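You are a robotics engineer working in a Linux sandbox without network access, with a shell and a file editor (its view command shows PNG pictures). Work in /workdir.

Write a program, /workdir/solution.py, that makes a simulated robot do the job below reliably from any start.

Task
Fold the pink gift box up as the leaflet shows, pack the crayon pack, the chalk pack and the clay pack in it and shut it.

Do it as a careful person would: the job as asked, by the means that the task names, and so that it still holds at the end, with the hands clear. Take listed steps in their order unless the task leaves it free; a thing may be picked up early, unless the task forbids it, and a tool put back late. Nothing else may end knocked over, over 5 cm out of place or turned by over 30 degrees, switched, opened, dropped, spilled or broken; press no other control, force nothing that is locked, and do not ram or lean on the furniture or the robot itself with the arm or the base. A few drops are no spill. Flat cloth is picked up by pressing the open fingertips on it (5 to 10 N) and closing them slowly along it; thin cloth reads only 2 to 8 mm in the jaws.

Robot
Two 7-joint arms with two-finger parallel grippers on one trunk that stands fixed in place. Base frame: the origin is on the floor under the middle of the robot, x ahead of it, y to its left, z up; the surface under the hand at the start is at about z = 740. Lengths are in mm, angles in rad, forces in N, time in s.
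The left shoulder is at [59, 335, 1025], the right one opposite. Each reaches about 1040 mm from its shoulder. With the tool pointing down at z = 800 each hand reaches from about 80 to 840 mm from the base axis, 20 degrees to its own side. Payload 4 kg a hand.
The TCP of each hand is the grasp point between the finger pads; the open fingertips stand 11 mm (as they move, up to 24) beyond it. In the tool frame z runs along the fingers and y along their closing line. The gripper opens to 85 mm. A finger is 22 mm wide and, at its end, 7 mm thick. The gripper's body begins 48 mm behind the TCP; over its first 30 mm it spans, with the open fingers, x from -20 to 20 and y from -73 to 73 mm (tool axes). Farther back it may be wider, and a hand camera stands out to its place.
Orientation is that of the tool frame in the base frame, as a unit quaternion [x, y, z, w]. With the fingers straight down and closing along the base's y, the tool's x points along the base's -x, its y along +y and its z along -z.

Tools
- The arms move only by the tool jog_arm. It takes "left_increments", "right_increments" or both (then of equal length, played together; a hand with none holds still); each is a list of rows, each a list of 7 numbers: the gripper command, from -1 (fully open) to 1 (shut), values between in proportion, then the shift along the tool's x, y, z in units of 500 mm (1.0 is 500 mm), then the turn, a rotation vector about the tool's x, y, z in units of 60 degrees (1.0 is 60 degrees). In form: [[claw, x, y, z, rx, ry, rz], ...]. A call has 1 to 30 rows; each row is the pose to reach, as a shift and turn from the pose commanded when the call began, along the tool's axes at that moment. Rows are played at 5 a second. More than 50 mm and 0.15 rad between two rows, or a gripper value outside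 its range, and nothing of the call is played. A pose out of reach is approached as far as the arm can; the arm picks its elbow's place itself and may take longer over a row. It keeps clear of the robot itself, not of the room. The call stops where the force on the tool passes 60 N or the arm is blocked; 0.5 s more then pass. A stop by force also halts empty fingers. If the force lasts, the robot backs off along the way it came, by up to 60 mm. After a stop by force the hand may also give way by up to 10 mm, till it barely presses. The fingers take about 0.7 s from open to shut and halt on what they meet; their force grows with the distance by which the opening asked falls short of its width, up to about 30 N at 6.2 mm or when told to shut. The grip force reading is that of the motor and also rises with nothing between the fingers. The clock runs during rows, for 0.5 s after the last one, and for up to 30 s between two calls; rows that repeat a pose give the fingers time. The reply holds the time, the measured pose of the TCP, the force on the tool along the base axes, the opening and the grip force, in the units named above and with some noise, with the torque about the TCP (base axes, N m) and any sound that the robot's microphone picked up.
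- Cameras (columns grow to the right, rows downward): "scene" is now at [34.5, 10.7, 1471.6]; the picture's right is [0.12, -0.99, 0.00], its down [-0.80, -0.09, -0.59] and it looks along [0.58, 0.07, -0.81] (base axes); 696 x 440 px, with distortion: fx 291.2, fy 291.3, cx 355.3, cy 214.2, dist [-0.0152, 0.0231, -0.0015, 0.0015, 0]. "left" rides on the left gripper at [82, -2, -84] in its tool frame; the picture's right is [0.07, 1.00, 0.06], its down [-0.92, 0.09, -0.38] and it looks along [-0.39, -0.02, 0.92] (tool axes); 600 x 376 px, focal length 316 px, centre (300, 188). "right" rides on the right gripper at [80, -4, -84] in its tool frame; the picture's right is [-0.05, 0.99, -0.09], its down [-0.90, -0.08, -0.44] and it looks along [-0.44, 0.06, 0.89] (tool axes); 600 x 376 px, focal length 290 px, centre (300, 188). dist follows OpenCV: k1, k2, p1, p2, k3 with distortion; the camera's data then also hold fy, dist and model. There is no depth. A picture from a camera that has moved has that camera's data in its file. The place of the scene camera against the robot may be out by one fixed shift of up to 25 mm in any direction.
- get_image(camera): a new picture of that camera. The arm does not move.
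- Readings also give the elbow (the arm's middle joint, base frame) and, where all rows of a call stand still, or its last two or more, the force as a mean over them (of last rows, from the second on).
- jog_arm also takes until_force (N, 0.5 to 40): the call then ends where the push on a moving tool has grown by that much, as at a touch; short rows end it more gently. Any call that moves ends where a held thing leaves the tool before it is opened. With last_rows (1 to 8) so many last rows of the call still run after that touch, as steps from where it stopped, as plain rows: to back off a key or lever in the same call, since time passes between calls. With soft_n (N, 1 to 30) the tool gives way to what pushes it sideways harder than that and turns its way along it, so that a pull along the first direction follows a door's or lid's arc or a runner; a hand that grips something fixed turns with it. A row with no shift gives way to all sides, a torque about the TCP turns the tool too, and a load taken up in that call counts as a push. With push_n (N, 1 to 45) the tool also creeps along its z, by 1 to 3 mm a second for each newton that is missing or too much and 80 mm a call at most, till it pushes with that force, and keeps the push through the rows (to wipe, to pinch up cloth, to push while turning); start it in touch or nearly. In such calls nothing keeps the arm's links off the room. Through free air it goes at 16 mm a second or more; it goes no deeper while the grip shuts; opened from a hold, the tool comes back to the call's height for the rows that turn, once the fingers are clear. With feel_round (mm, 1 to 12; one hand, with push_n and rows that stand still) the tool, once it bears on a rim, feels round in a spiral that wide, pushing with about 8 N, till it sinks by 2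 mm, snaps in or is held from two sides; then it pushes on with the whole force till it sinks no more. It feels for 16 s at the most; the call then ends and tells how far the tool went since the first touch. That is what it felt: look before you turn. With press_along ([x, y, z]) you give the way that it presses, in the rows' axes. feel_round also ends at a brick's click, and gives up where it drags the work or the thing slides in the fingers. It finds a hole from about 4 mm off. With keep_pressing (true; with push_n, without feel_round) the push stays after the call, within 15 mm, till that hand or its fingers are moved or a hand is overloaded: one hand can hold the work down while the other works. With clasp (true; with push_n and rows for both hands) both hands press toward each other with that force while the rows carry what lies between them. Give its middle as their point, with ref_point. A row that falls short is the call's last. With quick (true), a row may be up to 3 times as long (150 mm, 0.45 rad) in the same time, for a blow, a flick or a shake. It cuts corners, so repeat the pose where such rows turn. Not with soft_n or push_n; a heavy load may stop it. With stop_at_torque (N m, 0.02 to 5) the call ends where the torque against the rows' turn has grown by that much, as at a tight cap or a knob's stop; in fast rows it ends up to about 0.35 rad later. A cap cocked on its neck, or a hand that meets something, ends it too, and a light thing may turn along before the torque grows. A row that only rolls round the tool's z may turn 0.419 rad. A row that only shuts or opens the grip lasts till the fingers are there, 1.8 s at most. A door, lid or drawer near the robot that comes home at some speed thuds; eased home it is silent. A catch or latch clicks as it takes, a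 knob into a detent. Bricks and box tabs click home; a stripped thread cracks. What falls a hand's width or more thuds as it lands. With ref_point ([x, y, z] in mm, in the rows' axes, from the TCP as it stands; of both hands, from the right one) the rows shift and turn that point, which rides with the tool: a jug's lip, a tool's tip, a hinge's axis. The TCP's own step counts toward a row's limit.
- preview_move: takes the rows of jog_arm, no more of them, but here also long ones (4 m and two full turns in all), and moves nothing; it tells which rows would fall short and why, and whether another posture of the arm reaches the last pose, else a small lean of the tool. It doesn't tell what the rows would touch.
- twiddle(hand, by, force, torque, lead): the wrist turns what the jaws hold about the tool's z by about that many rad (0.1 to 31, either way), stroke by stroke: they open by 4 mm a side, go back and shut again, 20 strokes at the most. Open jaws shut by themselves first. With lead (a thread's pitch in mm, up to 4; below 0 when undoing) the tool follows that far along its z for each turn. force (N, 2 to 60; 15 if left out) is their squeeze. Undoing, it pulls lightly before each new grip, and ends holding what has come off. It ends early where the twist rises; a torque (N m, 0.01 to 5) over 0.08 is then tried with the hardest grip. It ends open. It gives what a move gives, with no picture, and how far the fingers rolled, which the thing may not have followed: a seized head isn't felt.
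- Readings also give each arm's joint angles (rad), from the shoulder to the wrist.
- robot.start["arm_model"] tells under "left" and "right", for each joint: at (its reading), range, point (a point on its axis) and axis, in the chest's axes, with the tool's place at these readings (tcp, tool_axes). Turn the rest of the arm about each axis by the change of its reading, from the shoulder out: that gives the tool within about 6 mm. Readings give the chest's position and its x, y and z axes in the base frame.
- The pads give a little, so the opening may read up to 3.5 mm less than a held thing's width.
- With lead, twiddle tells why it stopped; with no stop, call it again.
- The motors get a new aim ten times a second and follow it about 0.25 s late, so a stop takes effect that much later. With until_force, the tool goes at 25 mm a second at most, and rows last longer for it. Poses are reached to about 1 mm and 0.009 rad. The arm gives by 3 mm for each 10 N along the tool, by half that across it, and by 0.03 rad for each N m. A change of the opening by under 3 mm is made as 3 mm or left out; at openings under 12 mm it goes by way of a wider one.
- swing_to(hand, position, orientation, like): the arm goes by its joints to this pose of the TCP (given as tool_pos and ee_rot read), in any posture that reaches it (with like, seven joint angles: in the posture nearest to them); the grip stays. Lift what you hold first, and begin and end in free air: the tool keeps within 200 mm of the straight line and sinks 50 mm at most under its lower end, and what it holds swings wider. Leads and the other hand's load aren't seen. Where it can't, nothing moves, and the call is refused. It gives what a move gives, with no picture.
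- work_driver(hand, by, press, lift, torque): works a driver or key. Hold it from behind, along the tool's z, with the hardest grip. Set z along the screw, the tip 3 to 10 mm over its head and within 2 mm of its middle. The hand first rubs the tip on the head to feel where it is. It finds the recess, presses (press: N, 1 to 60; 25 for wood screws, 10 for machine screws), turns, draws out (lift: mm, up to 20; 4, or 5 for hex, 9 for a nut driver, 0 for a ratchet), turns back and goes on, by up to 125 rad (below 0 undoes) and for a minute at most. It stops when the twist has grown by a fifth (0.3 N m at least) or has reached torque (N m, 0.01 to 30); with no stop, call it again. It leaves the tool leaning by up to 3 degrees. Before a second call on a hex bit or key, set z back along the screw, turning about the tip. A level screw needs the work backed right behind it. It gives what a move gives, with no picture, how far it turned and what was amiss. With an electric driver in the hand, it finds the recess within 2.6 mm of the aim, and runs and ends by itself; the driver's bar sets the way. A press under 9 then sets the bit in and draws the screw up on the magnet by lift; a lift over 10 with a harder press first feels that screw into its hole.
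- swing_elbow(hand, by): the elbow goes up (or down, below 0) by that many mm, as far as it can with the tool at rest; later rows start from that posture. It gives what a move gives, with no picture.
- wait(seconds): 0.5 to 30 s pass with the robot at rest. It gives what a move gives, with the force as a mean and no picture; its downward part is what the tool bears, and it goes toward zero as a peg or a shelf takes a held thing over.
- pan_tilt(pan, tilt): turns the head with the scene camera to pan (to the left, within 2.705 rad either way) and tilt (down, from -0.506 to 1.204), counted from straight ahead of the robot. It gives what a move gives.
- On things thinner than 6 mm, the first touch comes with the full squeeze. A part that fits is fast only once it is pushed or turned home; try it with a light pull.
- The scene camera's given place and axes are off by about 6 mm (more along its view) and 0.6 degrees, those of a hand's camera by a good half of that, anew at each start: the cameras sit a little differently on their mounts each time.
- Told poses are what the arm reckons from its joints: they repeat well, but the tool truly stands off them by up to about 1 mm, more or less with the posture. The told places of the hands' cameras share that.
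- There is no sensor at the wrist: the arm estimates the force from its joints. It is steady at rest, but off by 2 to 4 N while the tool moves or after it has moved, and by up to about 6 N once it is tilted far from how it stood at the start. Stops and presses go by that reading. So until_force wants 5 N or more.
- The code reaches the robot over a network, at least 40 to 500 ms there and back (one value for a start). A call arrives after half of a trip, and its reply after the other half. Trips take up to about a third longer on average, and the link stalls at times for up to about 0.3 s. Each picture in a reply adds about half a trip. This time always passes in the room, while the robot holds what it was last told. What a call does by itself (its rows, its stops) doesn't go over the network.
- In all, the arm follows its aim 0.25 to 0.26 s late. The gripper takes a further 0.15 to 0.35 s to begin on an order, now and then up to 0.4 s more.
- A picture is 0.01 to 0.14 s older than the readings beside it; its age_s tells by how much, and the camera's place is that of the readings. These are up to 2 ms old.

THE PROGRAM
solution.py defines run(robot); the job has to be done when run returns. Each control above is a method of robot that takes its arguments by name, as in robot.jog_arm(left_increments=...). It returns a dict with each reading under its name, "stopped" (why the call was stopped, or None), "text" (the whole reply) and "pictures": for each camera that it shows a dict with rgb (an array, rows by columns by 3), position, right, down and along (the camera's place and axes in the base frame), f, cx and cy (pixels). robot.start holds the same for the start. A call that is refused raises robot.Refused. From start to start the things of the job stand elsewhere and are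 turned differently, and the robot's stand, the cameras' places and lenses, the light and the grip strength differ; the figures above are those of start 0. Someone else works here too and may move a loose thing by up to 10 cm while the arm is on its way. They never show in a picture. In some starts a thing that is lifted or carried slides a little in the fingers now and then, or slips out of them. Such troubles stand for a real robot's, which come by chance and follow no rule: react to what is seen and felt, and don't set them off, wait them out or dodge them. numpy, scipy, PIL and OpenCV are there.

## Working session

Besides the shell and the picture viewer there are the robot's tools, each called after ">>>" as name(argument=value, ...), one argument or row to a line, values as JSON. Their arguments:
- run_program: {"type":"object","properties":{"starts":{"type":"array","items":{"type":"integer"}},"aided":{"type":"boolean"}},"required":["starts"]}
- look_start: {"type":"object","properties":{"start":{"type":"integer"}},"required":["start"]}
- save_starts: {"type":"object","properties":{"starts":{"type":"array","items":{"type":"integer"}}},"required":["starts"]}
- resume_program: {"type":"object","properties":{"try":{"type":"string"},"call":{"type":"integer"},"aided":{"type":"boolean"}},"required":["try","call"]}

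Start 0 reads:
time_s: 0.0
left_tool_pos: [507.4, 196.6, 1047.4]
left_ee_rot: [-0.001, 1.0, 0.0, 0.001]
left_contact_force: [0.0, 0.0, 0.0]
left_wrist_torque: [0.0, 0.0, 0.0]
left_opening: 85.3
left_grasp_force: 0.0
left_joint angles: [-0.255, 0.534, -0.927, 1.353, 0.422, 1.456, 2.491]
left_elbow: [261.1, 391.2, 1389.2]
right_tool_pos: [487.4, -238.6, 1054.2]
right_ee_rot: [0.0, 1.0, 0.0, -0.001]
right_contact_force: [0.0, 0.0, 0.0]
right_wrist_torque: [0.0, 0.0, 0.0]
right_opening: 85.3
right_grasp_force: 0.0
right_joint angles: [-0.358, 0.44, -0.874, 1.433, 0.335, 1.424, 2.623]
right_elbow: [220.9, -398.0, 1408.0]
chest position: [0.1, 0.1, 1024.9]
chest axes: [[1.0, -0.0004, 0.0], [0.0004, 1.0, 0.0], [0.0, 0.0, 1.0]]
head pan, tilt: [0.117, 0.944]
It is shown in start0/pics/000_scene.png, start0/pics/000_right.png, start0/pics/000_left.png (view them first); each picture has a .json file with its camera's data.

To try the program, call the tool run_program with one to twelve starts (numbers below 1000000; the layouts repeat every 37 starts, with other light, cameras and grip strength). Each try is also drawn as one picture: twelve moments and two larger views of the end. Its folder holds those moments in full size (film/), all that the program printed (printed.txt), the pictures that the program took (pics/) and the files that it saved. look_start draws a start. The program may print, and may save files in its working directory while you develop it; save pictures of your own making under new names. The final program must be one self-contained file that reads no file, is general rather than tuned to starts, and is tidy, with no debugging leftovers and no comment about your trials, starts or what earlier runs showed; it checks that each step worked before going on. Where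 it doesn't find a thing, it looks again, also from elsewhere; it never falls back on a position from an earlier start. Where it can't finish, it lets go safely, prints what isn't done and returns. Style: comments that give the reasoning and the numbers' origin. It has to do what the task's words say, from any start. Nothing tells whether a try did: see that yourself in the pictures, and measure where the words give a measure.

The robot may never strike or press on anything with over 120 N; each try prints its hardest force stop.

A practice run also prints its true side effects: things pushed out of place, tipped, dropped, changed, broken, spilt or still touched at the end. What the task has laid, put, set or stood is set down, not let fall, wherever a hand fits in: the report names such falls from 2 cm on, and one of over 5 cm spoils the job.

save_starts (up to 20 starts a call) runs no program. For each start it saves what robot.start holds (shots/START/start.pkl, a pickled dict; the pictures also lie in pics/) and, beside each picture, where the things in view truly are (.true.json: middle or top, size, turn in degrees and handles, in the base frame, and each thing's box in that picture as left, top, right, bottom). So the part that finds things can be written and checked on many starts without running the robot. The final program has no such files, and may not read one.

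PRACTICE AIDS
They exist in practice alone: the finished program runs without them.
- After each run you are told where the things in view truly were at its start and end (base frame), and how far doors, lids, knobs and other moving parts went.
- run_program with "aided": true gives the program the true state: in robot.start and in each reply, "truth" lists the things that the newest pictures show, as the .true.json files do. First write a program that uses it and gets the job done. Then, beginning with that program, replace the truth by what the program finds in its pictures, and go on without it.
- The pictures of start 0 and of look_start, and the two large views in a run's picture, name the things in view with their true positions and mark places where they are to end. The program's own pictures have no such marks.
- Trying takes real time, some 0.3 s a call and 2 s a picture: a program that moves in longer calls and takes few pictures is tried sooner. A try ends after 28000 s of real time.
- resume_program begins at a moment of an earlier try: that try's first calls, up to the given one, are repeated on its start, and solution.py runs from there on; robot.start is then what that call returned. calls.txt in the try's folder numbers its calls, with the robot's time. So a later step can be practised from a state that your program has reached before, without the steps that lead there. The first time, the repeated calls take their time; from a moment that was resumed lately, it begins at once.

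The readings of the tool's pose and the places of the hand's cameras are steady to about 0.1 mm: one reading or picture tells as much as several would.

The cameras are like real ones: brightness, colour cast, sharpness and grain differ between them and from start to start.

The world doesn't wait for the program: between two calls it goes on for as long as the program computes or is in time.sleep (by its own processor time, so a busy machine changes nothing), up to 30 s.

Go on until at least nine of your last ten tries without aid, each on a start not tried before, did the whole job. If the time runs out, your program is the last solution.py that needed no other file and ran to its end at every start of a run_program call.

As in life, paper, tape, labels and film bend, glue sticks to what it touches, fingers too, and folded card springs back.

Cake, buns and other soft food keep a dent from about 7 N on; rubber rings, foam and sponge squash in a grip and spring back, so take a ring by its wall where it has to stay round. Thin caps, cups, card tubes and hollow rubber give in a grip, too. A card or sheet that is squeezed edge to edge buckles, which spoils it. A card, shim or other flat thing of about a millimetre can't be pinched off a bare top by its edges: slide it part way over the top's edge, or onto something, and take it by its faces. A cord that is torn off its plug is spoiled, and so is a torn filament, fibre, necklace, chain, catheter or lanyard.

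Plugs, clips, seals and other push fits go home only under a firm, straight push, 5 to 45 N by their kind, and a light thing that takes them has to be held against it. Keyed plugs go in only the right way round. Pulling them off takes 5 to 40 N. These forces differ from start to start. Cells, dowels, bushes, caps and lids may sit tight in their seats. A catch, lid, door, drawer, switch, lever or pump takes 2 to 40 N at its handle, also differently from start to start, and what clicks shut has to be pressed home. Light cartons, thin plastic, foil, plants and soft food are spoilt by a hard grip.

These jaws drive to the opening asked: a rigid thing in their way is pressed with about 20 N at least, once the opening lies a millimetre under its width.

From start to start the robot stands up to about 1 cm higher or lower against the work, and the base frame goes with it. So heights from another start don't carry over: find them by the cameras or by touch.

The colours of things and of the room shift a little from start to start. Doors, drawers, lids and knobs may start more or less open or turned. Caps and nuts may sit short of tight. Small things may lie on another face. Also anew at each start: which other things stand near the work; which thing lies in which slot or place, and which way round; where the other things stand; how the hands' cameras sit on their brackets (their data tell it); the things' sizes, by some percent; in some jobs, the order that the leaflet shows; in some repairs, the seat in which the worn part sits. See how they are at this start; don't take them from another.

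```bash
cd /workdir; ls -laR . | head -50; cat start0/pics/*.json; nproc; python3 -V
```

```text
.:
total 16
drwxr-xr-x  4 agent agent 4096 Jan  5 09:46 .
drwxr-xr-x 22 root  root  4096 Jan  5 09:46 ..
drwxr-xr-x  2 agent agent 4096 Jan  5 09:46 pics
drwxr-xr-x  3 agent agent 4096 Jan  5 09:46 start0

./pics:
total 8
drwxr-xr-x 2 agent agent 4096 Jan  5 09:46 .
drwxr-xr-x 4 agent agent 4096 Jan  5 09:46 ..

./start0:
total 12
drwxr-xr-x 3 agent agent 4096 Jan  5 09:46 .
drwxr-xr-x 4 agent agent 4096 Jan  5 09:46 ..
drwxr-xr-x 2 agent agent 4096 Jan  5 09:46 pics

./start0/pics:
total 1056
drwxr-xr-x 2 agent agent   4096 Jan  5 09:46 .
drwxr-xr-x 3 agent agent   4096 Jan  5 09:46 ..
-rw-r--r-- 1 agent agent    198 Jan  1  1970 000_left.json
-rw-r--r-- 1 agent agent 291068 Jan  1  1970 000_left.png
-rw-r--r-- 1 agent agent    196 Jan  1  1970 000_right.json
-rw-r--r-- 1 agent agent 339320 Jan  1  1970 000_right.png
-rw-r--r-- 1 agent agent    273 Jan  1  1970 000_scene.json
-rw-r--r-- 1 agent agent 422878 Jan  1  1970 000_scene.png
{"position": [425.2, 195.5, 1131.1], "right": [-0.0736, 0.9957, -0.0574], "down": [0.9183, 0.0901, 0.3855], "along": [0.3891, -0.0242, -0.9209], "f": 316.2, "cx": 300.0, "cy": 188.0, "age_s": 0.027}{"position": [406.3, -241.0, 1139.0], "right": [0.0521, 0.9947, 0.0888], "down": [0.896, -0.0858, 0.4358], "along": [0.4411, 0.0569, -0.8957], "f": 290.4, "cx": 300.0, "cy": 188.0, "age_s": 0.034}{"position": [34.5, 10.7, 1471.6], "right": [0.1169, -0.9931, 0.0], "down": [-0.8043, -0.0947, -0.5866], "along": [0.5826, 0.0686, -0.8099], "f": 291.2, "cx": 355.3, "cy": 214.2, "fy": 291.3, "dist": [-0.0152, 0.0231, -0.0015, 0.0015, 0], "model": "radial", "age_s": 0.048}2
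Python 3.13.15
```

View /workdir/start0/pics/000_scene.png

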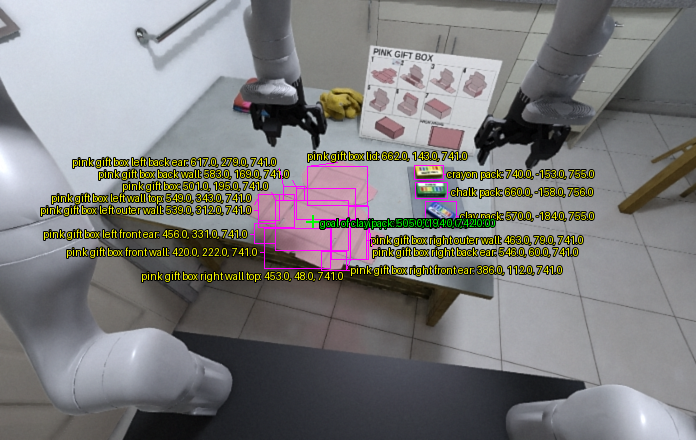

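View /workdir/start0/pics/000_right.png

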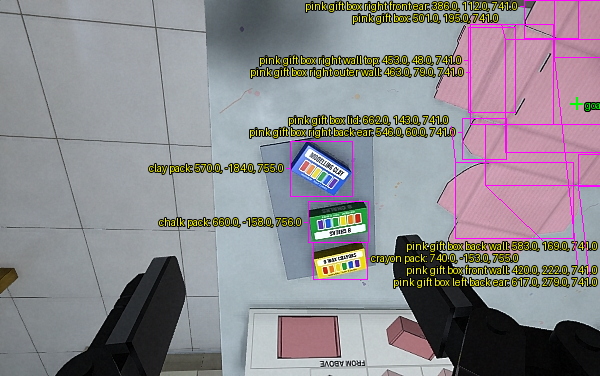

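View /workdir/start0/pics/000_left.png

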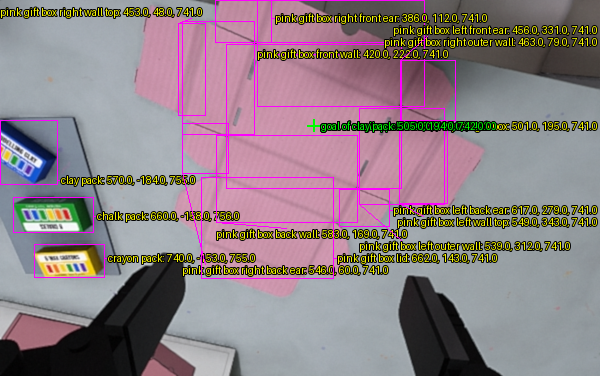

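>>> save_starts(
  starts=[0,1,2,3,4,5,6,7,8,9,10,11,12,13,14,15,16,17,18,19],
)

```text
shots/0: start.pkl, pics/000_scene.true.json, pics/000_right.true.json, pics/000_left.true.json
shots/1: start.pkl, pics/000_scene.true.json, pics/000_right.true.json, pics/000_left.true.json
shots/2: start.pkl, pics/000_scene.true.json, pics/000_right.true.json, pics/000_left.true.json
shots/3: start.pkl, pics/000_scene.true.json, pics/000_right.true.json, pics/000_left.true.json
shots/4: start.pkl, pics/000_scene.true.json, pics/000_right.true.json, pics/000_left.true.json
shots/5: start.pkl, pics/000_scene.true.json, pics/000_right.true.json, pics/000_left.true.json
shots/6: start.pkl, pics/000_scene.true.json, pics/000_right.true.json, pics/000_left.true.json
shots/7: start.pkl, pics/000_scene.true.json, pics/000_right.true.json, pics/000_left.true.json
shots/8: start.pkl, pics/000_scene.true.json, pics/000_right.true.json, pics/000_left.true.json
shots/9: start.pkl, pics/000_scene.true.json, pics/000_right.true.json, pics/000_left.true.json
shots/10: start.pkl, pics/000_scene.true.json, pics/000_right.true.json, pics/000_left.true.json
shots/11: start.pkl, pics/000_scene.true.json, pics/000_right.true.json, pics/000_left.true.json
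shots/12: start.pkl, pics/000_scene.true.json, pics/000_right.true.json, pics/000_left.true.json
shots/13: start.pkl, pics/000_scene.true.json, pics/000_right.true.json, pics/000_left.true.json
shots/14: start.pkl, pics/000_scene.true.json, pics/000_right.true.json, pics/000_left.true.json
shots/15: start.pkl, pics/000_scene.true.json, pics/000_right.true.json, pics/000_left.true.json
shots/16: start.pkl, pics/000_scene.true.json, pics/000_right.true.json, pics/000_left.true.json
shots/17: start.pkl, pics/000_scene.true.json, pics/000_right.true.json, pics/000_left.true.json
shots/18: start.pkl, pics/000_scene.true.json, pics/000_right.true.json, pics/000_left.true.json
shots/19: start.pkl, pics/000_scene.true.json, pics/000_right.true.json, pics/000_left.true.json
```

```bash
cd /workdir; ls -R shots | head -30; cat shots/0/pics/*scene.true.json; pip list 2>/dev/null; free -g
```

```text
shots:
0
1
10
11
12
13
14
15
16
17
18
19
2
3
4
5
6
7
8
9

shots/0:
pics
start.pkl

shots/0/pics:
000_left.json
000_left.png
000_left.true.json
{"time_s": 0.0, "things": [{"name": "pink gift box", "centre": [501.0, 195.0, 741.0], "size": [186.0, 113.0, 3.0], "yaw": -108.0, "tilt": 0, "foot_top_z": [739.0, 742.0], "box": [275, 200, 348, 250]}, {"name": "crayon pack", "centre": [740.0, -153.0, 755.0], "size": [84.0, 44.0, 19.0], "yaw": 99.0, "tilt": 0, "foot_top_z": [745.0, 764.0], "box": [414, 165, 443, 179]}, {"name": "pink gift box inside", "top": [505.0, 194.0, 742.0], "size": [142.0, 86.0], "yaw": -108.0}, {"name": "chalk pack", "centre": [660.0, -158.0, 756.0], "size": [88.0, 45.0, 22.0], "yaw": -84.0, "tilt": 0, "foot_top_z": [745.0, 767.0], "box": [415, 182, 447, 198]}, {"name": "clay pack", "centre": [570.0, -184.0, 755.0], "size": [76.0, 43.0, 20.0], "yaw": 53.0, "tilt": 0, "foot_top_z":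 [745.0, 765.0], "box": [425, 201, 456, 227]}, {"name": "pink gift box back wall", "centre": [583.0, 169.0, 741.0], "moves": "turns", "axis": [-0.31, -0.95, 0.0], "pivot": [555.0, 178.0, 741.0], "now": -0.0, "shut_open": [90.0, 0.0], "box": [296, 188, 355, 219]}, {"name": "pink gift box front wall", "centre": [420.0, 222.0, 741.0], "moves": "turns", "axis": [0.31, 0.95, 0.0], "pivot": [447.0, 213.0, 741.0], "now": 0.0, "shut_open": [90.0, 0.0], "box": [264, 228, 330, 268]}, {"name": "pink gift box left outer wall", "centre": [539.0, 312.0, 741.0], "moves": "turns", "axis": [0.95, -0.31, 0.0], "pivot": [530.0, 284.0, 741.0], "now": -0.0, "shut_open": [90.0, 0.0], "box": [258, 194, 294, 227]}, {"name": "pink gift box right outer wall", "centre": [463.0, 79.0, 741.0], "moves": "turns", "axis": [-0.95, 0.31, 0.0], "pivot": [472.0, 107.0, 741.0], "now": -0.0, "shut_open": [90.0, 0.0], "box": [331, 220, 366, 259]}, {"name": "pink gift box left back ear", "centre": [617.0, 279.0, 741.0], "handles": [[619.0, 299.0, 741.0]], "moves": "turns", "axis": [0.95, -0.31, 0.0], "pivot": [611.0, 254.0, 741.0], "now": 0.0, "shut_open": [90.0, 0.0], "box": [283, 186, 304, 200]}, {"name": "pink gift box right back ear", "centre": [546.0, 60.0, 741.0], "handles": [[536.0, 43.0, 741.0]], "moves": "turns", "axis": [-0.95, 0.31, 0.0], "pivot": [556.0, 83.0, 741.0], "now": 0.0, "shut_open": [90.0, 0.0], "box": [348, 206, 368, 225]}, {"name": "pink gift box left front ear", "centre": [456.0, 331.0, 741.0], "handles": [[466.0, 348.0, 741.0]], "moves": "turns", "axis": [0.95, -0.31, 0.0], "pivot": [447.0, 308.0, 741.0], "now": -0.0, "shut_open": [90.0, 0.0], "box": [254, 223, 275, 243]}, {"name": "pink gift box right front ear", "centre": [386.0, 112.0, 741.0], "handles": [[383.0, 92.0, 741.0]], "moves":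 "turns", "axis": [-0.95, 0.31, 0.0], "pivot": [391.0, 136.0, 741.0], "now": -0.0, "shut_open": [90.0, 0.0], "box": [321, 251, 346, 270]}, {"name": "pink gift box left wall top", "centre": [549.0, 343.0, 741.0], "moves": "turns", "axis": [0.95, -0.31, 0.0], "pivot": [548.0, 339.0, 741.0], "now": 0.0, "shut_open": [90.0, 0.0], "box": [258, 194, 279, 220]}, {"name": "pink gift box right wall top", "centre": [453.0, 48.0, 741.0], "moves": "turns", "axis": [-0.95, 0.31, 0.0], "pivot": [455.0, 52.0, 741.0], "now": 0.0, "shut_open": [90.0, 0.0], "box": [350, 227, 368, 259]}, {"name": "pink gift box lid", "centre": [662.0, 143.0, 741.0], "moves": "turns", "axis": [-0.31, -0.95, 0.0], "pivot": [610.0, 160.0, 741.0], "now": -0.0, "shut_open": [90.0, 0.0], "box": [307, 166, 367, 205]}]}               total        used        free      shared  buff/cache   available
Mem:               3           0           3           0           0           3
Swap:              0           0           0
```

```bash
cd /workdir; python3 -c "
import json,glob
for s in range(20):
    d={}
    for c in ['scene','left','right']:
        for t in json.load(open(f'shots/{s}/pics/000_{c}.true.json'))['things']:
            d[t['name']]=t
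    print(s, [(n[:6],t['centre'],t['size'],t['yaw']) for n,t in d.items() if 'size' in t and 'centre' in t])
    if s==0: print(list(d))
"; python3 -c "
import numpy,scipy,cv2,PIL;print(numpy.__version__,scipy.__version__,cv2.__version__)
import pickle
d=pickle.load(open('shots/0/start.pkl','rb'))
for k,v in d.items():
    if k!='pictures': print(k,v)
print({k:{a:b for a,b in v.items() if a!='rgb'} for k,v in d['pictures'].items()})
"; python3 -c "import matplotlib"; python3 -c "import mujoco"
```

```text
0 [('pink g', [501.0, 195.0, 741.0], [186.0, 113.0, 3.0], -108.0), ('crayon', [740.0, -153.0, 755.0], [84.0, 44.0, 19.0], 99.0), ('chalk ', [660.0, -158.0, 756.0], [88.0, 45.0, 22.0], -84.0), ('clay p', [570.0, -184.0, 755.0], [76.0, 43.0, 20.0], 53.0)]
['pink gift box', 'crayon pack', 'pink gift box inside', 'chalk pack', 'clay pack', 'pink gift box back wall', 'pink gift box front wall', 'pink gift box left outer wall', 'pink gift box right outer wall', 'pink gift box left back ear', 'pink gift box right back ear', 'pink gift box left front ear', 'pink gift box right front ear', 'pink gift box left wall top', 'pink gift box right wall top', 'pink gift box lid']
1 [('pink g', [371.0, 75.0, 736.0], [186.0, 113.0, 3.0], -71.0), ('crayon', [580.0, -379.0, 749.0], [94.0, 49.0, 17.0], 165.0), ('chalk ', [496.0, -364.0, 752.0], [83.0, 43.0, 22.0], -100.0), ('clay p', [391.0, -394.0, 751.0], [72.0, 41.0, 21.0], -129.0), ('gift b', [489.0, -376.0, 738.0], [158.0, 280.0, 6.0], 88.0), ('box le', [828.0, -298.0, 867.0], [420.0, 193.0, 265.0], -81.0)]
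2 [('pink g', [354.0, 125.0, 748.0], [186.0, 113.0, 3.0], -83.0), ('crayon', [518.0, -241.0, 762.0], [82.0, 43.0, 18.0], -116.0), ('chalk ', [437.0, -263.0, 764.0], [77.0, 39.0, 23.0], -112.0), ('clay p', [586.0, -188.0, 762.0], [74.0, 42.0, 19.0], -43.0), ('gift b', [507.0, -226.0, 750.0], [144.0, 262.0, 6.0], -59.0)]
3 [('pink g', [533.0, 253.0, 749.0], [186.0, 113.0, 3.0], -82.0), ('crayon', [510.0, -117.0, 762.0], [83.0, 44.0, 18.0], -42.0), ('chalk ', [539.0, -191.0, 764.0], [76.0, 39.0, 22.0], 23.0), ('clay p', [617.0, -269.0, 763.0], [67.0, 38.0, 21.0], -122.0), ('gift b', [559.0, -194.0, 750.0], [142.0, 281.0, 6.0], -153.0), ('box le', [836.0, -161.0, 880.0], [420.0, 193.0, 265.0], -99.0)]
4 [('pink g', [389.0, 217.0, 750.0], [186.0, 113.0, 3.0], -85.0), ('crayon', [521.0, -229.0, 764.0], [91.0, 47.0, 18.0], 174.0), ('chalk ', [532.0, -127.0, 765.0], [77.0, 39.0, 20.0], 179.0), ('clay p', [467.0, -57.0, 765.0], [69.0, 40.0, 20.0], -106.0), ('gift b', [518.0, -146.0, 752.0], [159.0, 277.0, 6.0], 17.0)]
5 [('pink g', [363.0, 75.0, 735.0], [186.0, 113.0, 3.0], -82.0), ('crayon', [437.0, -264.0, 749.0], [87.0, 45.0, 17.0], -7.0), ('chalk ', [411.0, -187.0, 751.0], [88.0, 45.0, 22.0], -154.0), ('clay p', [420.0, -357.0, 751.0], [74.0, 42.0, 21.0], -138.0), ('gift b', [414.0, -276.0, 737.0], [160.0, 240.0, 6.0], -167.0)]
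6 [('pink g', [356.0, 196.0, 742.0], [186.0, 113.0, 3.0], -66.0), ('crayon', [456.0, -51.0, 756.0], [95.0, 50.0, 19.0], 14.0), ('chalk ', [480.0, -161.0, 757.0], [81.0, 41.0, 22.0], -146.0), ('clay p', [548.0, -199.0, 756.0], [69.0, 39.0, 20.0], -121.0), ('gift b', [492.0, -134.0, 743.0], [155.0, 265.0, 6.0], -153.0)]
7 [('pink g', [411.0, 126.0, 746.0], [186.0, 113.0, 3.0], -60.0), ('crayon', [591.0, -141.0, 759.0], [83.0, 44.0, 18.0], -156.0), ('chalk ', [688.0, -128.0, 761.0], [82.0, 42.0, 21.0], 107.0), ('clay p', [519.0, -173.0, 760.0], [74.0, 42.0, 20.0], -56.0), ('red pa', [454.0, -398.0, 808.0], [48.0, 48.0, 126.0], 141.0), ('gift b', [604.0, -152.0, 747.0], [161.0, 259.0, 6.0], 112.0), ('orange', [741.0, -320.0, 808.0], [48.0, 48.0, 126.0], -142.0)]
8 [('pink g', [344.0, 165.0, 737.0], [186.0, 113.0, 3.0], -70.0), ('crayon', [439.0, -135.0, 750.0], [88.0, 46.0, 18.0], 145.0), ('chalk ', [389.0, -171.0, 752.0], [77.0, 40.0, 20.0], 141.0), ('clay p', [520.0, -111.0, 752.0], [76.0, 43.0, 21.0], 124.0), ('gift b', [452.0, -143.0, 738.0], [146.0, 261.0, 6.0], 112.0), ('box le', [795.0, -131.0, 868.0], [420.0, 193.0, 265.0], -97.0)]
9 [('pink g', [441.0, 50.0, 731.0], [186.0, 113.0, 3.0], -53.0), ('crayon', [416.0, -256.0, 745.0], [94.0, 49.0, 18.0], 14.0), ('chalk ', [477.0, -313.0, 746.0], [80.0, 41.0, 20.0], -168.0), ('clay p', [554.0, -356.0, 745.0], [70.0, 40.0, 19.0], 67.0), ('gift b', [489.0, -308.0, 733.0], [141.0, 275.0, 6.0], -126.0)]
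10 [('pink g', [445.0, 259.0, 745.0], [186.0, 113.0, 3.0], -104.0), ('crayon', [555.0, -167.0, 759.0], [93.0, 49.0, 18.0], 65.0), ('chalk ', [605.0, -82.0, 761.0], [80.0, 41.0, 22.0], 157.0), ('clay p', [651.0, 0.0, 760.0], [70.0, 40.0, 21.0], 5.0), ('gift b', [618.0, -96.0, 747.0], [142.0, 281.0, 6.0], -30.0)]
11 [('pink g', [534.0, 250.0, 732.0], [186.0, 113.0, 3.0], -47.0), ('crayon', [577.0, -165.0, 746.0], [86.0, 45.0, 17.0], -156.0), ('chalk ', [582.0, -250.0, 748.0], [82.0, 42.0, 21.0], -61.0), ('clay p', [520.0, -99.0, 748.0], [71.0, 41.0, 20.0], -120.0), ('gift b', [564.0, -166.0, 734.0], [139.0, 272.0, 6.0], 16.0)]
12 [('pink g', [420.0, 307.0, 748.0], [186.0, 113.0, 3.0], -120.0), ('crayon', [598.0, -177.0, 761.0], [94.0, 49.0, 18.0], 119.0), ('chalk ', [580.0, -84.0, 763.0], [86.0, 44.0, 22.0], 22.0), ('clay p', [532.0, 13.0, 763.0], [71.0, 41.0, 21.0], 44.0)]
13 [('pink g', [397.0, 180.0, 734.0], [186.0, 113.0, 3.0], -109.0), ('crayon', [494.0, -92.0, 747.0], [81.0, 42.0, 17.0], 96.0), ('chalk ', [552.0, -151.0, 750.0], [85.0, 44.0, 23.0], 49.0), ('clay p', [630.0, -181.0, 748.0], [70.0, 40.0, 20.0], -131.0), ('gift b', [569.0, -147.0, 735.0], [143.0, 278.0, 6.0], -118.0), ('plasti', [519.0, -380.0, 782.0], [74.0, 72.0, 100.0], 156.0)]
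14 [('pink g', [455.0, 230.0, 743.0], [186.0, 113.0, 3.0], -92.0), ('crayon', [568.0, -146.0, 757.0], [86.0, 45.0, 18.0], -71.0), ('chalk ', [482.0, -165.0, 759.0], [81.0, 42.0, 22.0], -133.0), ('clay p', [394.0, -209.0, 758.0], [66.0, 38.0, 20.0], 105.0), ('gift b', [490.0, -175.0, 745.0], [156.0, 253.0, 6.0], 111.0)]
15 [('pink g', [636.0, 258.0, 732.0], [186.0, 113.0, 3.0], -107.0), ('crayon', [509.0, -162.0, 746.0], [83.0, 43.0, 18.0], 106.0), ('chalk ', [593.0, -196.0, 747.0], [85.0, 43.0, 22.0], 91.0), ('clay p', [679.0, -229.0, 747.0], [74.0, 42.0, 21.0], -80.0), ('gift b', [580.0, -208.0, 733.0], [142.0, 273.0, 6.0], 65.0)]
16 [('pink g', [430.0, 79.0, 740.0], [186.0, 113.0, 3.0], -116.0), ('crayon', [562.0, -398.0, 754.0], [82.0, 43.0, 19.0], 51.0), ('chalk ', [480.0, -349.0, 756.0], [76.0, 39.0, 22.0], 118.0), ('clay p', [457.0, -267.0, 755.0], [72.0, 41.0, 21.0], -139.0), ('red pa', [349.0, -432.0, 802.0], [48.0, 48.0, 126.0], -26.0), ('gift b', [496.0, -342.0, 741.0], [141.0, 243.0, 6.0], 43.0)]
17 [('pink g', [319.0, 308.0, 740.0], [186.0, 113.0, 3.0], -92.0), ('crayon', [501.0, -177.0, 754.0], [93.0, 49.0, 19.0], -79.0), ('chalk ', [423.0, -132.0, 756.0], [81.0, 42.0, 23.0], -105.0), ('clay p', [353.0, -127.0, 755.0], [73.0, 42.0, 20.0], -82.0), ('gift b', [438.0, -150.0, 742.0], [143.0, 245.0, 6.0], 83.0), ('box le', [763.0, -86.0, 872.0], [420.0, 193.0, 265.0], -87.0)]
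18 [('pink g', [407.0, 236.0, 748.0], [186.0, 113.0, 3.0], -97.0), ('crayon', [474.0, -4.0, 761.0], [94.0, 49.0, 18.0], 34.0), ('chalk ', [488.0, -78.0, 762.0], [80.0, 41.0, 21.0], 26.0), ('clay p', [534.0, -157.0, 762.0], [75.0, 43.0, 21.0], -31.0)]
19 [('pink g', [383.0, 425.0, 734.0], [186.0, 113.0, 3.0], -1.0), ('crayon', [547.0, -49.0, 748.0], [94.0, 49.0, 19.0], -4.0), ('chalk ', [565.0, 94.0, 748.0], [77.0, 39.0, 20.0], -85.0), ('clay p', [575.0, 8.0, 748.0], [74.0, 42.0, 20.0], 176.0), ('red pa', [753.0, -127.0, 796.0], [48.0, 48.0, 126.0], 171.0)]
2.3.5 1.16.1 4.12.0
stopped None
text time_s: 0.0
left_tool_pos: [507.4, 196.6, 1047.4]
left_ee_rot: [-0.001, 1.0, 0.0, 0.001]
left_contact_force: [0.0, 0.0, 0.0]
left_wrist_torque: [0.0, 0.0, 0.0]
left_opening: 85.3
left_grasp_force: 0.0
left_joint angles: [-0.255, 0.534, -0.927, 1.353, 0.422, 1.456, 2.491]
left_elbow: [261.1, 391.2, 1389.2]
right_tool_pos: [487.4, -238.6, 1054.2]
right_ee_rot: [0.0, 1.0, 0.0, -0.001]
right_contact_force: [0.0, 0.0, 0.0]
right_wrist_torque: [0.0, 0.0, 0.0]
right_opening: 85.3
right_grasp_force: 0.0
right_joint angles: [-0.358, 0.44, -0.874, 1.433, 0.335, 1.424, 2.623]
right_elbow: [220.9, -398.0, 1408.0]
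chest position: [0.1, 0.1, 1024.9]
chest axes: [[1.0, -0.0004, 0.0], [0.0004, 1.0, 0.0], [0.0, 0.0, 1.0]]
head pan, tilt: [0.117, 0.944]
time_s 0.0
left_tool_pos [507.4, 196.6, 1047.4]
left_ee_rot [-0.001, 1.0, 0.0, 0.001]
left_contact_force [0.0, 0.0, 0.0]
left_wrist_torque [0.0, 0.0, 0.0]
left_opening 85.3
left_grasp_force 0.0
left_joint angles [-0.255, 0.534, -0.927, 1.353, 0.422, 1.456, 2.491]
left_elbow [261.1, 391.2, 1389.2]
right_tool_pos [487.4, -238.6, 1054.2]
right_ee_rot [0.0, 1.0, 0.0, -0.001]
right_contact_force [0.0, 0.0, 0.0]
right_wrist_torque [0.0, 0.0, 0.0]
right_opening 85.3
right_grasp_force 0.0
right_joint angles [-0.358, 0.44, -0.874, 1.433, 0.335, 1.424, 2.623]
right_elbow [220.9, -398.0, 1408.0]
chest position [0.1, 0.1, 1024.9]
chest axes [[1.0, -0.0004, 0.0], [0.0004, 1.0, 0.0], [0.0, 0.0, 1.0]]
head pan, tilt [0.117, 0.944]
arm_model {'left': {'at': [-0.25569, 0.53442, -0.92642, 1.35263, 0.42307, 1.45578, 2.49111], 'range': [[-3.05433, 3.05433], [-2.19911, 2.19911], [-3.05433, 3.05433], [0.03491, 2.53073], [-3.05433, 3.05433], [-2.04204, 2.04204], [-3.05433, 3.05433]], 'point': [[60.0, 330.0, -128.4], [58.6, 335.2, 0.0], [160.7, 368.5, 181.0], [261.1, 390.7, 364.7], [423.0, 260.9, 343.9], [506.8, 197.3, 331.9], [507.1, 197.0, 164.5]], 'axis': [[0.0, 0.0, -1.0], [-0.2528, 0.9675, 0.0], [0.4928, 0.1288, 0.8606], [0.5138, 0.7551, -0.4072], [0.7923, -0.5997, -0.1124], [0.6036, 0.7973, 0.0009], [0.0024, -0.0007, -1.0]], 'slides': [False, False, False, False, False, False, False], 'tcp': [507.4, 196.9, 22.4], 'tool_axes': [[-1.0, -0.0025, -0.0024], [-0.0025, 1.0, -0.0007], [0.0024, -0.0007, -1.0]]}, 'right': {'at': [-0.35744, 0.4393, -0.87441, 1.43361, 0.33528, 1.42471, 2.62375], 'range': [[-3.05433, 3.05433], [-2.19911, 2.19911], [-3.05433, 3.05433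], [0.03491, 2.53073], [-3.05433, 3.05433], [-2.04204, 2.04204], [-3.05433, 3.05433]], 'point': [[60.0, -330.0, -128.4], [58.1, -335.0, 0.0], [139.7, -372.3, 190.4], [220.8, -398.2, 382.9], [397.2, -290.6, 354.4], [488.1, -238.5, 338.9], [487.8, -238.3, 171.5]], 'axis': [[0.0, 0.0, 1.0], [0.3498, 0.9368, 0.0], [-0.3984, 0.1488, -0.9051], [-0.4261, 0.8438, 0.3263], [-0.8591, -0.4904, 0.1464], [-0.4957, 0.8685, 0.0009], [0.0012, -0.0004, 1.0]], 'slides': [False, False, False, False, False, False, False], 'tcp': [487.6, -238.3, 29.4], 'tool_axes': [[-1.0, -0.0008, 0.0012], [-0.0008, 1.0, 0.0004], [-0.0012, 0.0004, -1.0]]}}
{'scene': {'position': array([  34.5,   10.7, 1471.6]), 'right': array([ 0.1169, -0.9931,  0.    ]), 'down': array([-0.8043, -0.0947, -0.5866]), 'along': array([ 0.5826,  0.0686, -0.8099]), 'f': 291.2, 'cx': 355.3, 'cy': 214.2, 'fy': 291.3, 'dist': array([-0.0152,  0.0231, -0.0015,  0.0015,  0.    ]), 'model': 'radial', 'age_s': 0.048}, 'right': {'position': array([ 406.3, -241. , 1139. ]), 'right': array([0.0521, 0.9947, 0.0888]), 'down': array([ 0.896 , -0.0858,  0.4358]), 'along': array([ 0.4411,  0.0569, -0.8957]), 'f': 290.4, 'cx': 300.0, 'cy': 188.0, 'age_s': 0.034}, 'left': {'position': array([ 425.2,  195.5, 1131.1]), 'right': array([-0.0736,  0.9957, -0.0574]), 'down': array([0.9183, 0.0901, 0.3855]), 'along': array([ 0.3891, -0.0242, -0.9209]), 'f': 316.2, 'cx': 300.0, 'cy': 188.0, 'age_s': 0.027}}Traceback (most recent call last):
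  File "<string>", line 1, in <module>
    import matplotlib
ModuleNotFoundError: No module named 'matplotlib'
```

```bash
cd /workdir; mkdir -p v; python3 -c "
import cv2,numpy as np
im=cv2.imread('shots/0/pics/000_scene.png')
cv2.imwrite('v/a.png',cv2.resize(im[30:300,220:520],None,fx=4,fy=4,interpolation=cv2.INTER_CUBIC))
ims=[cv2.imread(f'shots/{s}/pics/000_scene.png')[20:340,130:590] for s in range(12)]
cv2.imwrite('v/b.png',np.vstack([np.hstack(ims[i*4:i*4+4]) for i in range(3)]))
"
```

```text
(no output)
```

View /workdir/v/a.png

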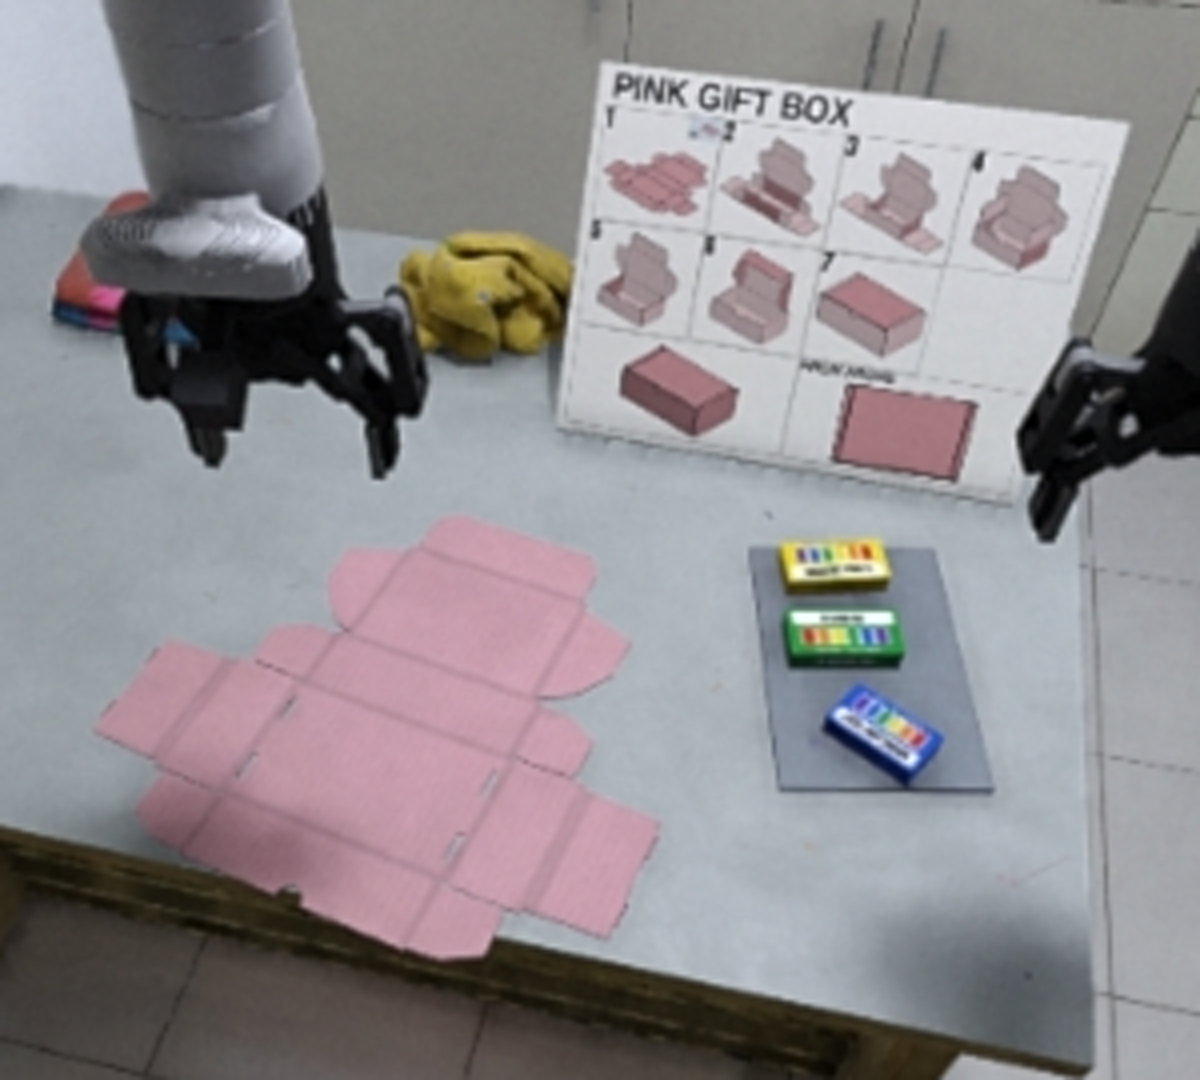

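View /workdir/v/b.png

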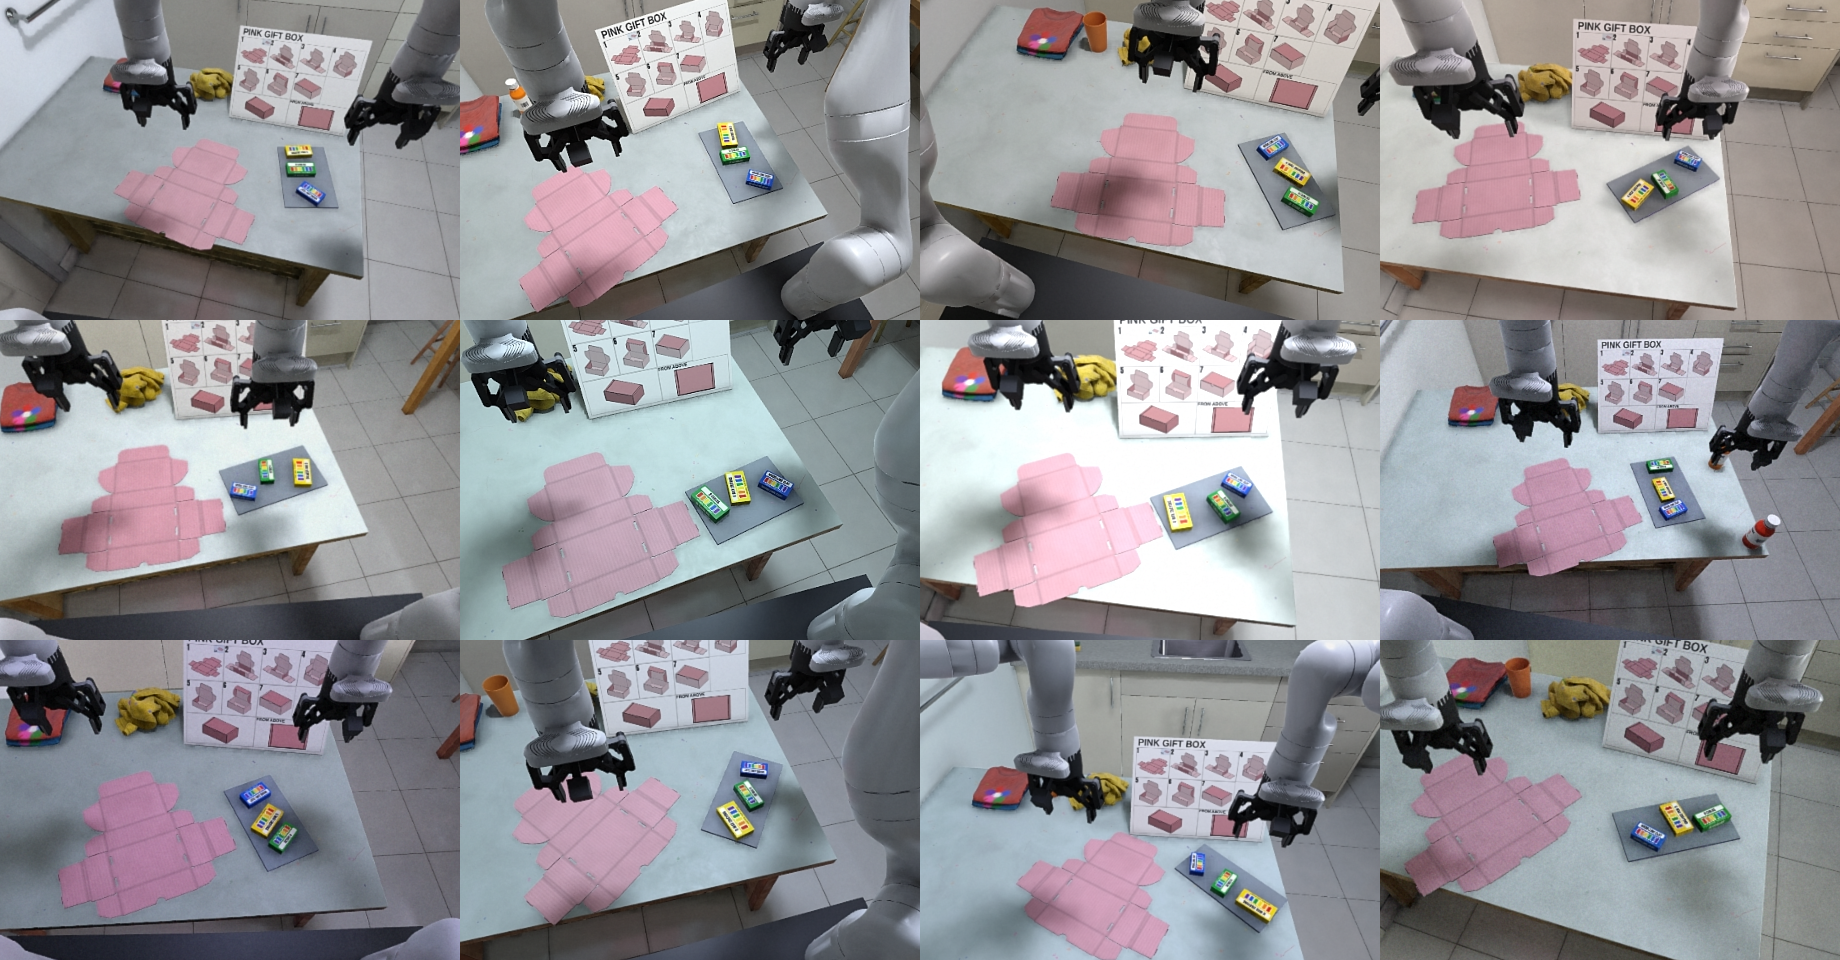

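>>> save_starts(
  starts=[20,21,22,23,24,25,26,27,28,29,30,31,32,33,34,35,36],
)

```text
shots/20: start.pkl, pics/000_scene.true.json, pics/000_right.true.json, pics/000_left.true.json
shots/21: start.pkl, pics/000_scene.true.json, pics/000_right.true.json, pics/000_left.true.json
shots/22: start.pkl, pics/000_scene.true.json, pics/000_right.true.json, pics/000_left.true.json
shots/23: start.pkl, pics/000_scene.true.json, pics/000_right.true.json, pics/000_left.true.json
shots/24: start.pkl, pics/000_scene.true.json, pics/000_right.true.json, pics/000_left.true.json
shots/25: start.pkl, pics/000_scene.true.json, pics/000_right.true.json, pics/000_left.true.json
shots/26: start.pkl, pics/000_scene.true.json, pics/000_right.true.json, pics/000_left.true.json
shots/27: start.pkl, pics/000_scene.true.json, pics/000_right.true.json, pics/000_left.true.json
shots/28: start.pkl, pics/000_scene.true.json, pics/000_right.true.json, pics/000_left.true.json
shots/29: start.pkl, pics/000_scene.true.json, pics/000_right.true.json, pics/000_left.true.json
shots/30: start.pkl, pics/000_scene.true.json, pics/000_right.true.json, pics/000_left.true.json
shots/31: start.pkl, pics/000_scene.true.json, pics/000_right.true.json, pics/000_left.true.json
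shots/32: start.pkl, pics/000_scene.true.json, pics/000_right.true.json, pics/000_left.true.json
shots/33: start.pkl, pics/000_scene.true.json, pics/000_right.true.json, pics/000_left.true.json
shots/34: start.pkl, pics/000_scene.true.json, pics/000_right.true.json, pics/000_left.true.json
shots/35: start.pkl, pics/000_scene.true.json, pics/000_right.true.json, pics/000_left.true.json
shots/36: start.pkl, pics/000_scene.true.json, pics/000_right.true.json, pics/000_left.true.json
```

```bash
cd /workdir; python3 -c "import mujoco; print(mujoco.__version__)"; python3 - <<'E'
import importlib.metadata as m
print(sorted((d.metadata['Name'],d.version) for d in m.distributions()))
E
which gcc g++ cc
```

```text
3.10.0
[('PyOpenGL', '3.1.10'), ('absl-py', '2.2.2'), ('etils', '1.12.0'), ('fsspec', '2024.12.0'), ('glfw', '2.10.0'), ('importlib_resources', '6.4.4'), ('mujoco', '3.10.0'), ('numpy', '2.3.5'), ('opencv-python-headless', '4.12.0.88'), ('pillow', '12.3.0'), ('scipy', '1.16.1'), ('typing_extensions', '4.15.0'), ('zipp', '3.21.0')]which: no gcc in (/usr/local/sbin:/usr/local/bin:/usr/sbin:/usr/bin:/sbin:/bin)
which: no g++ in (/usr/local/sbin:/usr/local/bin:/usr/sbin:/usr/bin:/sbin:/bin)
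which: no cc in (/usr/local/sbin:/usr/local/bin:/usr/sbin:/usr/bin:/sbin:/bin)
```

```bash
cd /workdir; python3 -c "
import json,glob,pickle
for s in range(37):
    d={}
    for c in ['scene','left','right']:
        for t in json.load(open(f'shots/{s}/pics/000_{c}.true.json'))['things']:
            d[t['name']]=t
    st=pickle.load(open(f'shots/{s}/start.pkl','rb'))
    t=d['pink gift box']
    print(s, t['centre'],t['size'],t['yaw']+90, [d[n]['centre'][:2] for n in ['crayon pack','chalk pack','clay pack'] if n in d], st['head pan, tilt'])
"
python3 -c "
import cv2,numpy as np
ims=[cv2.resize(cv2.imread(f'shots/{s}/pics/000_scene.png'),None,fx=.55,fy=.55,interpolation=cv2.INTER_AREA) for s in range(12,37)]
for i,m in enumerate(ims): cv2.putText(m,str(i+12),(5,20),0,.7,(0,255,255),2)
cv2.imwrite('v/b.png',np.vstack([np.hstack(ims[i*5:i*5+5]) for i in range(5)]))
"
```

```text
0 [501.0, 195.0, 741.0] [186.0, 113.0, 3.0] -18.0 [[740.0, -153.0], [660.0, -158.0], [570.0, -184.0]] [0.117, 0.944]
1 [371.0, 75.0, 736.0] [186.0, 113.0, 3.0] 19.0 [[580.0, -379.0], [496.0, -364.0], [391.0, -394.0]] [-0.379, 1.072]
2 [354.0, 125.0, 748.0] [186.0, 113.0, 3.0] 7.0 [[518.0, -241.0], [437.0, -263.0], [586.0, -188.0]] [0.248, 1.108]
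3 [533.0, 253.0, 749.0] [186.0, 113.0, 3.0] 8.0 [[510.0, -117.0], [539.0, -191.0], [617.0, -269.0]] [-0.056, 0.963]
4 [389.0, 217.0, 750.0] [186.0, 113.0, 3.0] 5.0 [[521.0, -229.0], [532.0, -127.0], [467.0, -57.0]] [-0.077, 1.061]
5 [363.0, 75.0, 735.0] [186.0, 113.0, 3.0] 8.0 [[437.0, -264.0], [411.0, -187.0], [420.0, -357.0]] [-0.274, 1.091]
6 [356.0, 196.0, 742.0] [186.0, 113.0, 3.0] 24.0 [[456.0, -51.0], [480.0, -161.0], [548.0, -199.0]] [0.072, 1.075]
7 [411.0, 126.0, 746.0] [186.0, 113.0, 3.0] 30.0 [[591.0, -141.0], [688.0, -128.0], [519.0, -173.0]] [0.147, 0.993]
8 [344.0, 165.0, 737.0] [186.0, 113.0, 3.0] 20.0 [[439.0, -135.0], [389.0, -171.0], [520.0, -111.0]] [-0.023, 1.061]
9 [441.0, 50.0, 731.0] [186.0, 113.0, 3.0] 37.0 [[416.0, -256.0], [477.0, -313.0], [554.0, -356.0]] [-0.258, 1.038]
10 [445.0, 259.0, 745.0] [186.0, 113.0, 3.0] -14.0 [[555.0, -167.0], [605.0, -82.0], [651.0, 0.0]] [0.274, 0.826]
11 [534.0, 250.0, 732.0] [186.0, 113.0, 3.0] 43.0 [[577.0, -165.0], [582.0, -250.0], [520.0, -99.0]] [0.056, 0.972]
12 [420.0, 307.0, 748.0] [186.0, 113.0, 3.0] -30.0 [[598.0, -177.0], [580.0, -84.0], [532.0, 13.0]] [0.319, 1.004]
13 [397.0, 180.0, 734.0] [186.0, 113.0, 3.0] -19.0 [[494.0, -92.0], [552.0, -151.0], [630.0, -181.0]] [0.061, 1.018]
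14 [455.0, 230.0, 743.0] [186.0, 113.0, 3.0] -2.0 [[568.0, -146.0], [482.0, -165.0], [394.0, -209.0]] [0.105, 1.033]
15 [636.0, 258.0, 732.0] [186.0, 113.0, 3.0] -17.0 [[509.0, -162.0], [593.0, -196.0], [679.0, -229.0]] [-0.014, 0.986]
16 [430.0, 79.0, 740.0] [186.0, 113.0, 3.0] -26.0 [[562.0, -398.0], [480.0, -349.0], [457.0, -267.0]] [-0.129, 1.03]
17 [319.0, 308.0, 740.0] [186.0, 113.0, 3.0] -2.0 [[501.0, -177.0], [423.0, -132.0], [353.0, -127.0]] [0.244, 1.098]
18 [407.0, 236.0, 748.0] [186.0, 113.0, 3.0] -7.0 [[474.0, -4.0], [488.0, -78.0], [534.0, -157.0]] [0.272, 1.031]
19 [383.0, 425.0, 734.0] [186.0, 113.0, 3.0] 89.0 [[547.0, -49.0], [565.0, 94.0], [575.0, 8.0]] [0.55, 1.005]
20 [493.0, 152.0, 739.0] [186.0, 113.0, 3.0] 23.0 [[546.0, -166.0], [635.0, -132.0], [716.0, -96.0]] [0.166, 0.956]
21 [426.0, 172.0, 733.0] [186.0, 113.0, 3.0] -4.0 [[531.0, -148.0], [601.0, -102.0], [451.0, -178.0]] [0.239, 1.108]
22 [412.0, 278.0, 732.0] [186.0, 113.0, 3.0] -54.0 [[523.0, -232.0], [485.0, -132.0], [429.0, -79.0]] [0.138, 1.084]
23 [357.0, 184.0, 748.0] [186.0, 113.0, 3.0] 37.0 [[507.0, -213.0], [490.0, -306.0], [456.0, -385.0]] [0.003, 1.084]
24 [593.0, 250.0, 740.0] [186.0, 113.0, 3.0] -26.0 [[558.0, -71.0], [550.0, -160.0], [561.0, -240.0]] [0.098, 0.918]
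25 [617.0, 274.0, 732.0] [186.0, 113.0, 3.0] 1.0 [[867.0, -182.0], [763.0, -197.0], [678.0, -230.0]] [0.321, 0.801]
26 [368.0, 223.0, 745.0] [186.0, 113.0, 3.0] 44.0 [[429.0, -237.0], [442.0, -156.0], [417.0, -61.0]] [0.321, 0.915]
27 [358.0, 154.0, 746.0] [186.0, 113.0, 3.0] -15.0 [[558.0, -148.0], [486.0, -147.0], [407.0, -161.0]] [-0.173, 1.201]
28 [507.0, 141.0, 736.0] [186.0, 113.0, 3.0] 20.0 [[564.0, -188.0], [587.0, -272.0], [574.0, -361.0]] [-0.318, 0.881]
29 [371.0, 239.0, 737.0] [186.0, 113.0, 3.0] -39.0 [[390.0, -155.0], [422.0, -221.0], [432.0, -303.0]] [0.014, 1.047]
30 [450.0, 192.0, 745.0] [186.0, 113.0, 3.0] -2.0 [[746.0, -181.0], [667.0, -203.0], [593.0, -215.0]] [0.023, 0.929]
31 [336.0, 202.0, 733.0] [186.0, 113.0, 3.0] 10.0 [[603.0, -252.0], [604.0, -166.0], [581.0, -74.0]] [-0.002, 1.018]
32 [419.0, 265.0, 747.0] [186.0, 113.0, 3.0] 6.0 [[413.0, -210.0], [409.0, -116.0], [422.0, -30.0]] [0.164, 1.047]
33 [359.0, 193.0, 745.0] [186.0, 113.0, 3.0] -1.0 [[560.0, -148.0], [412.0, -185.0], [489.0, -194.0]] [0.286, 0.997]
34 [588.0, 230.0, 735.0] [186.0, 113.0, 3.0] -4.0 [[573.0, -135.0], [649.0, -165.0], [695.0, -241.0]] [0.091, 0.906]
35 [309.0, 127.0, 739.0] [186.0, 113.0, 3.0] 10.0 [[458.0, -330.0], [443.0, -250.0], [470.0, -160.0]] [0.026, 1.1]
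36 [420.0, 206.0, 747.0] [186.0, 113.0, 3.0] -48.0 [[613.0, -167.0], [458.0, -138.0], [534.0, -180.0]] [0.133, 1.025]
```

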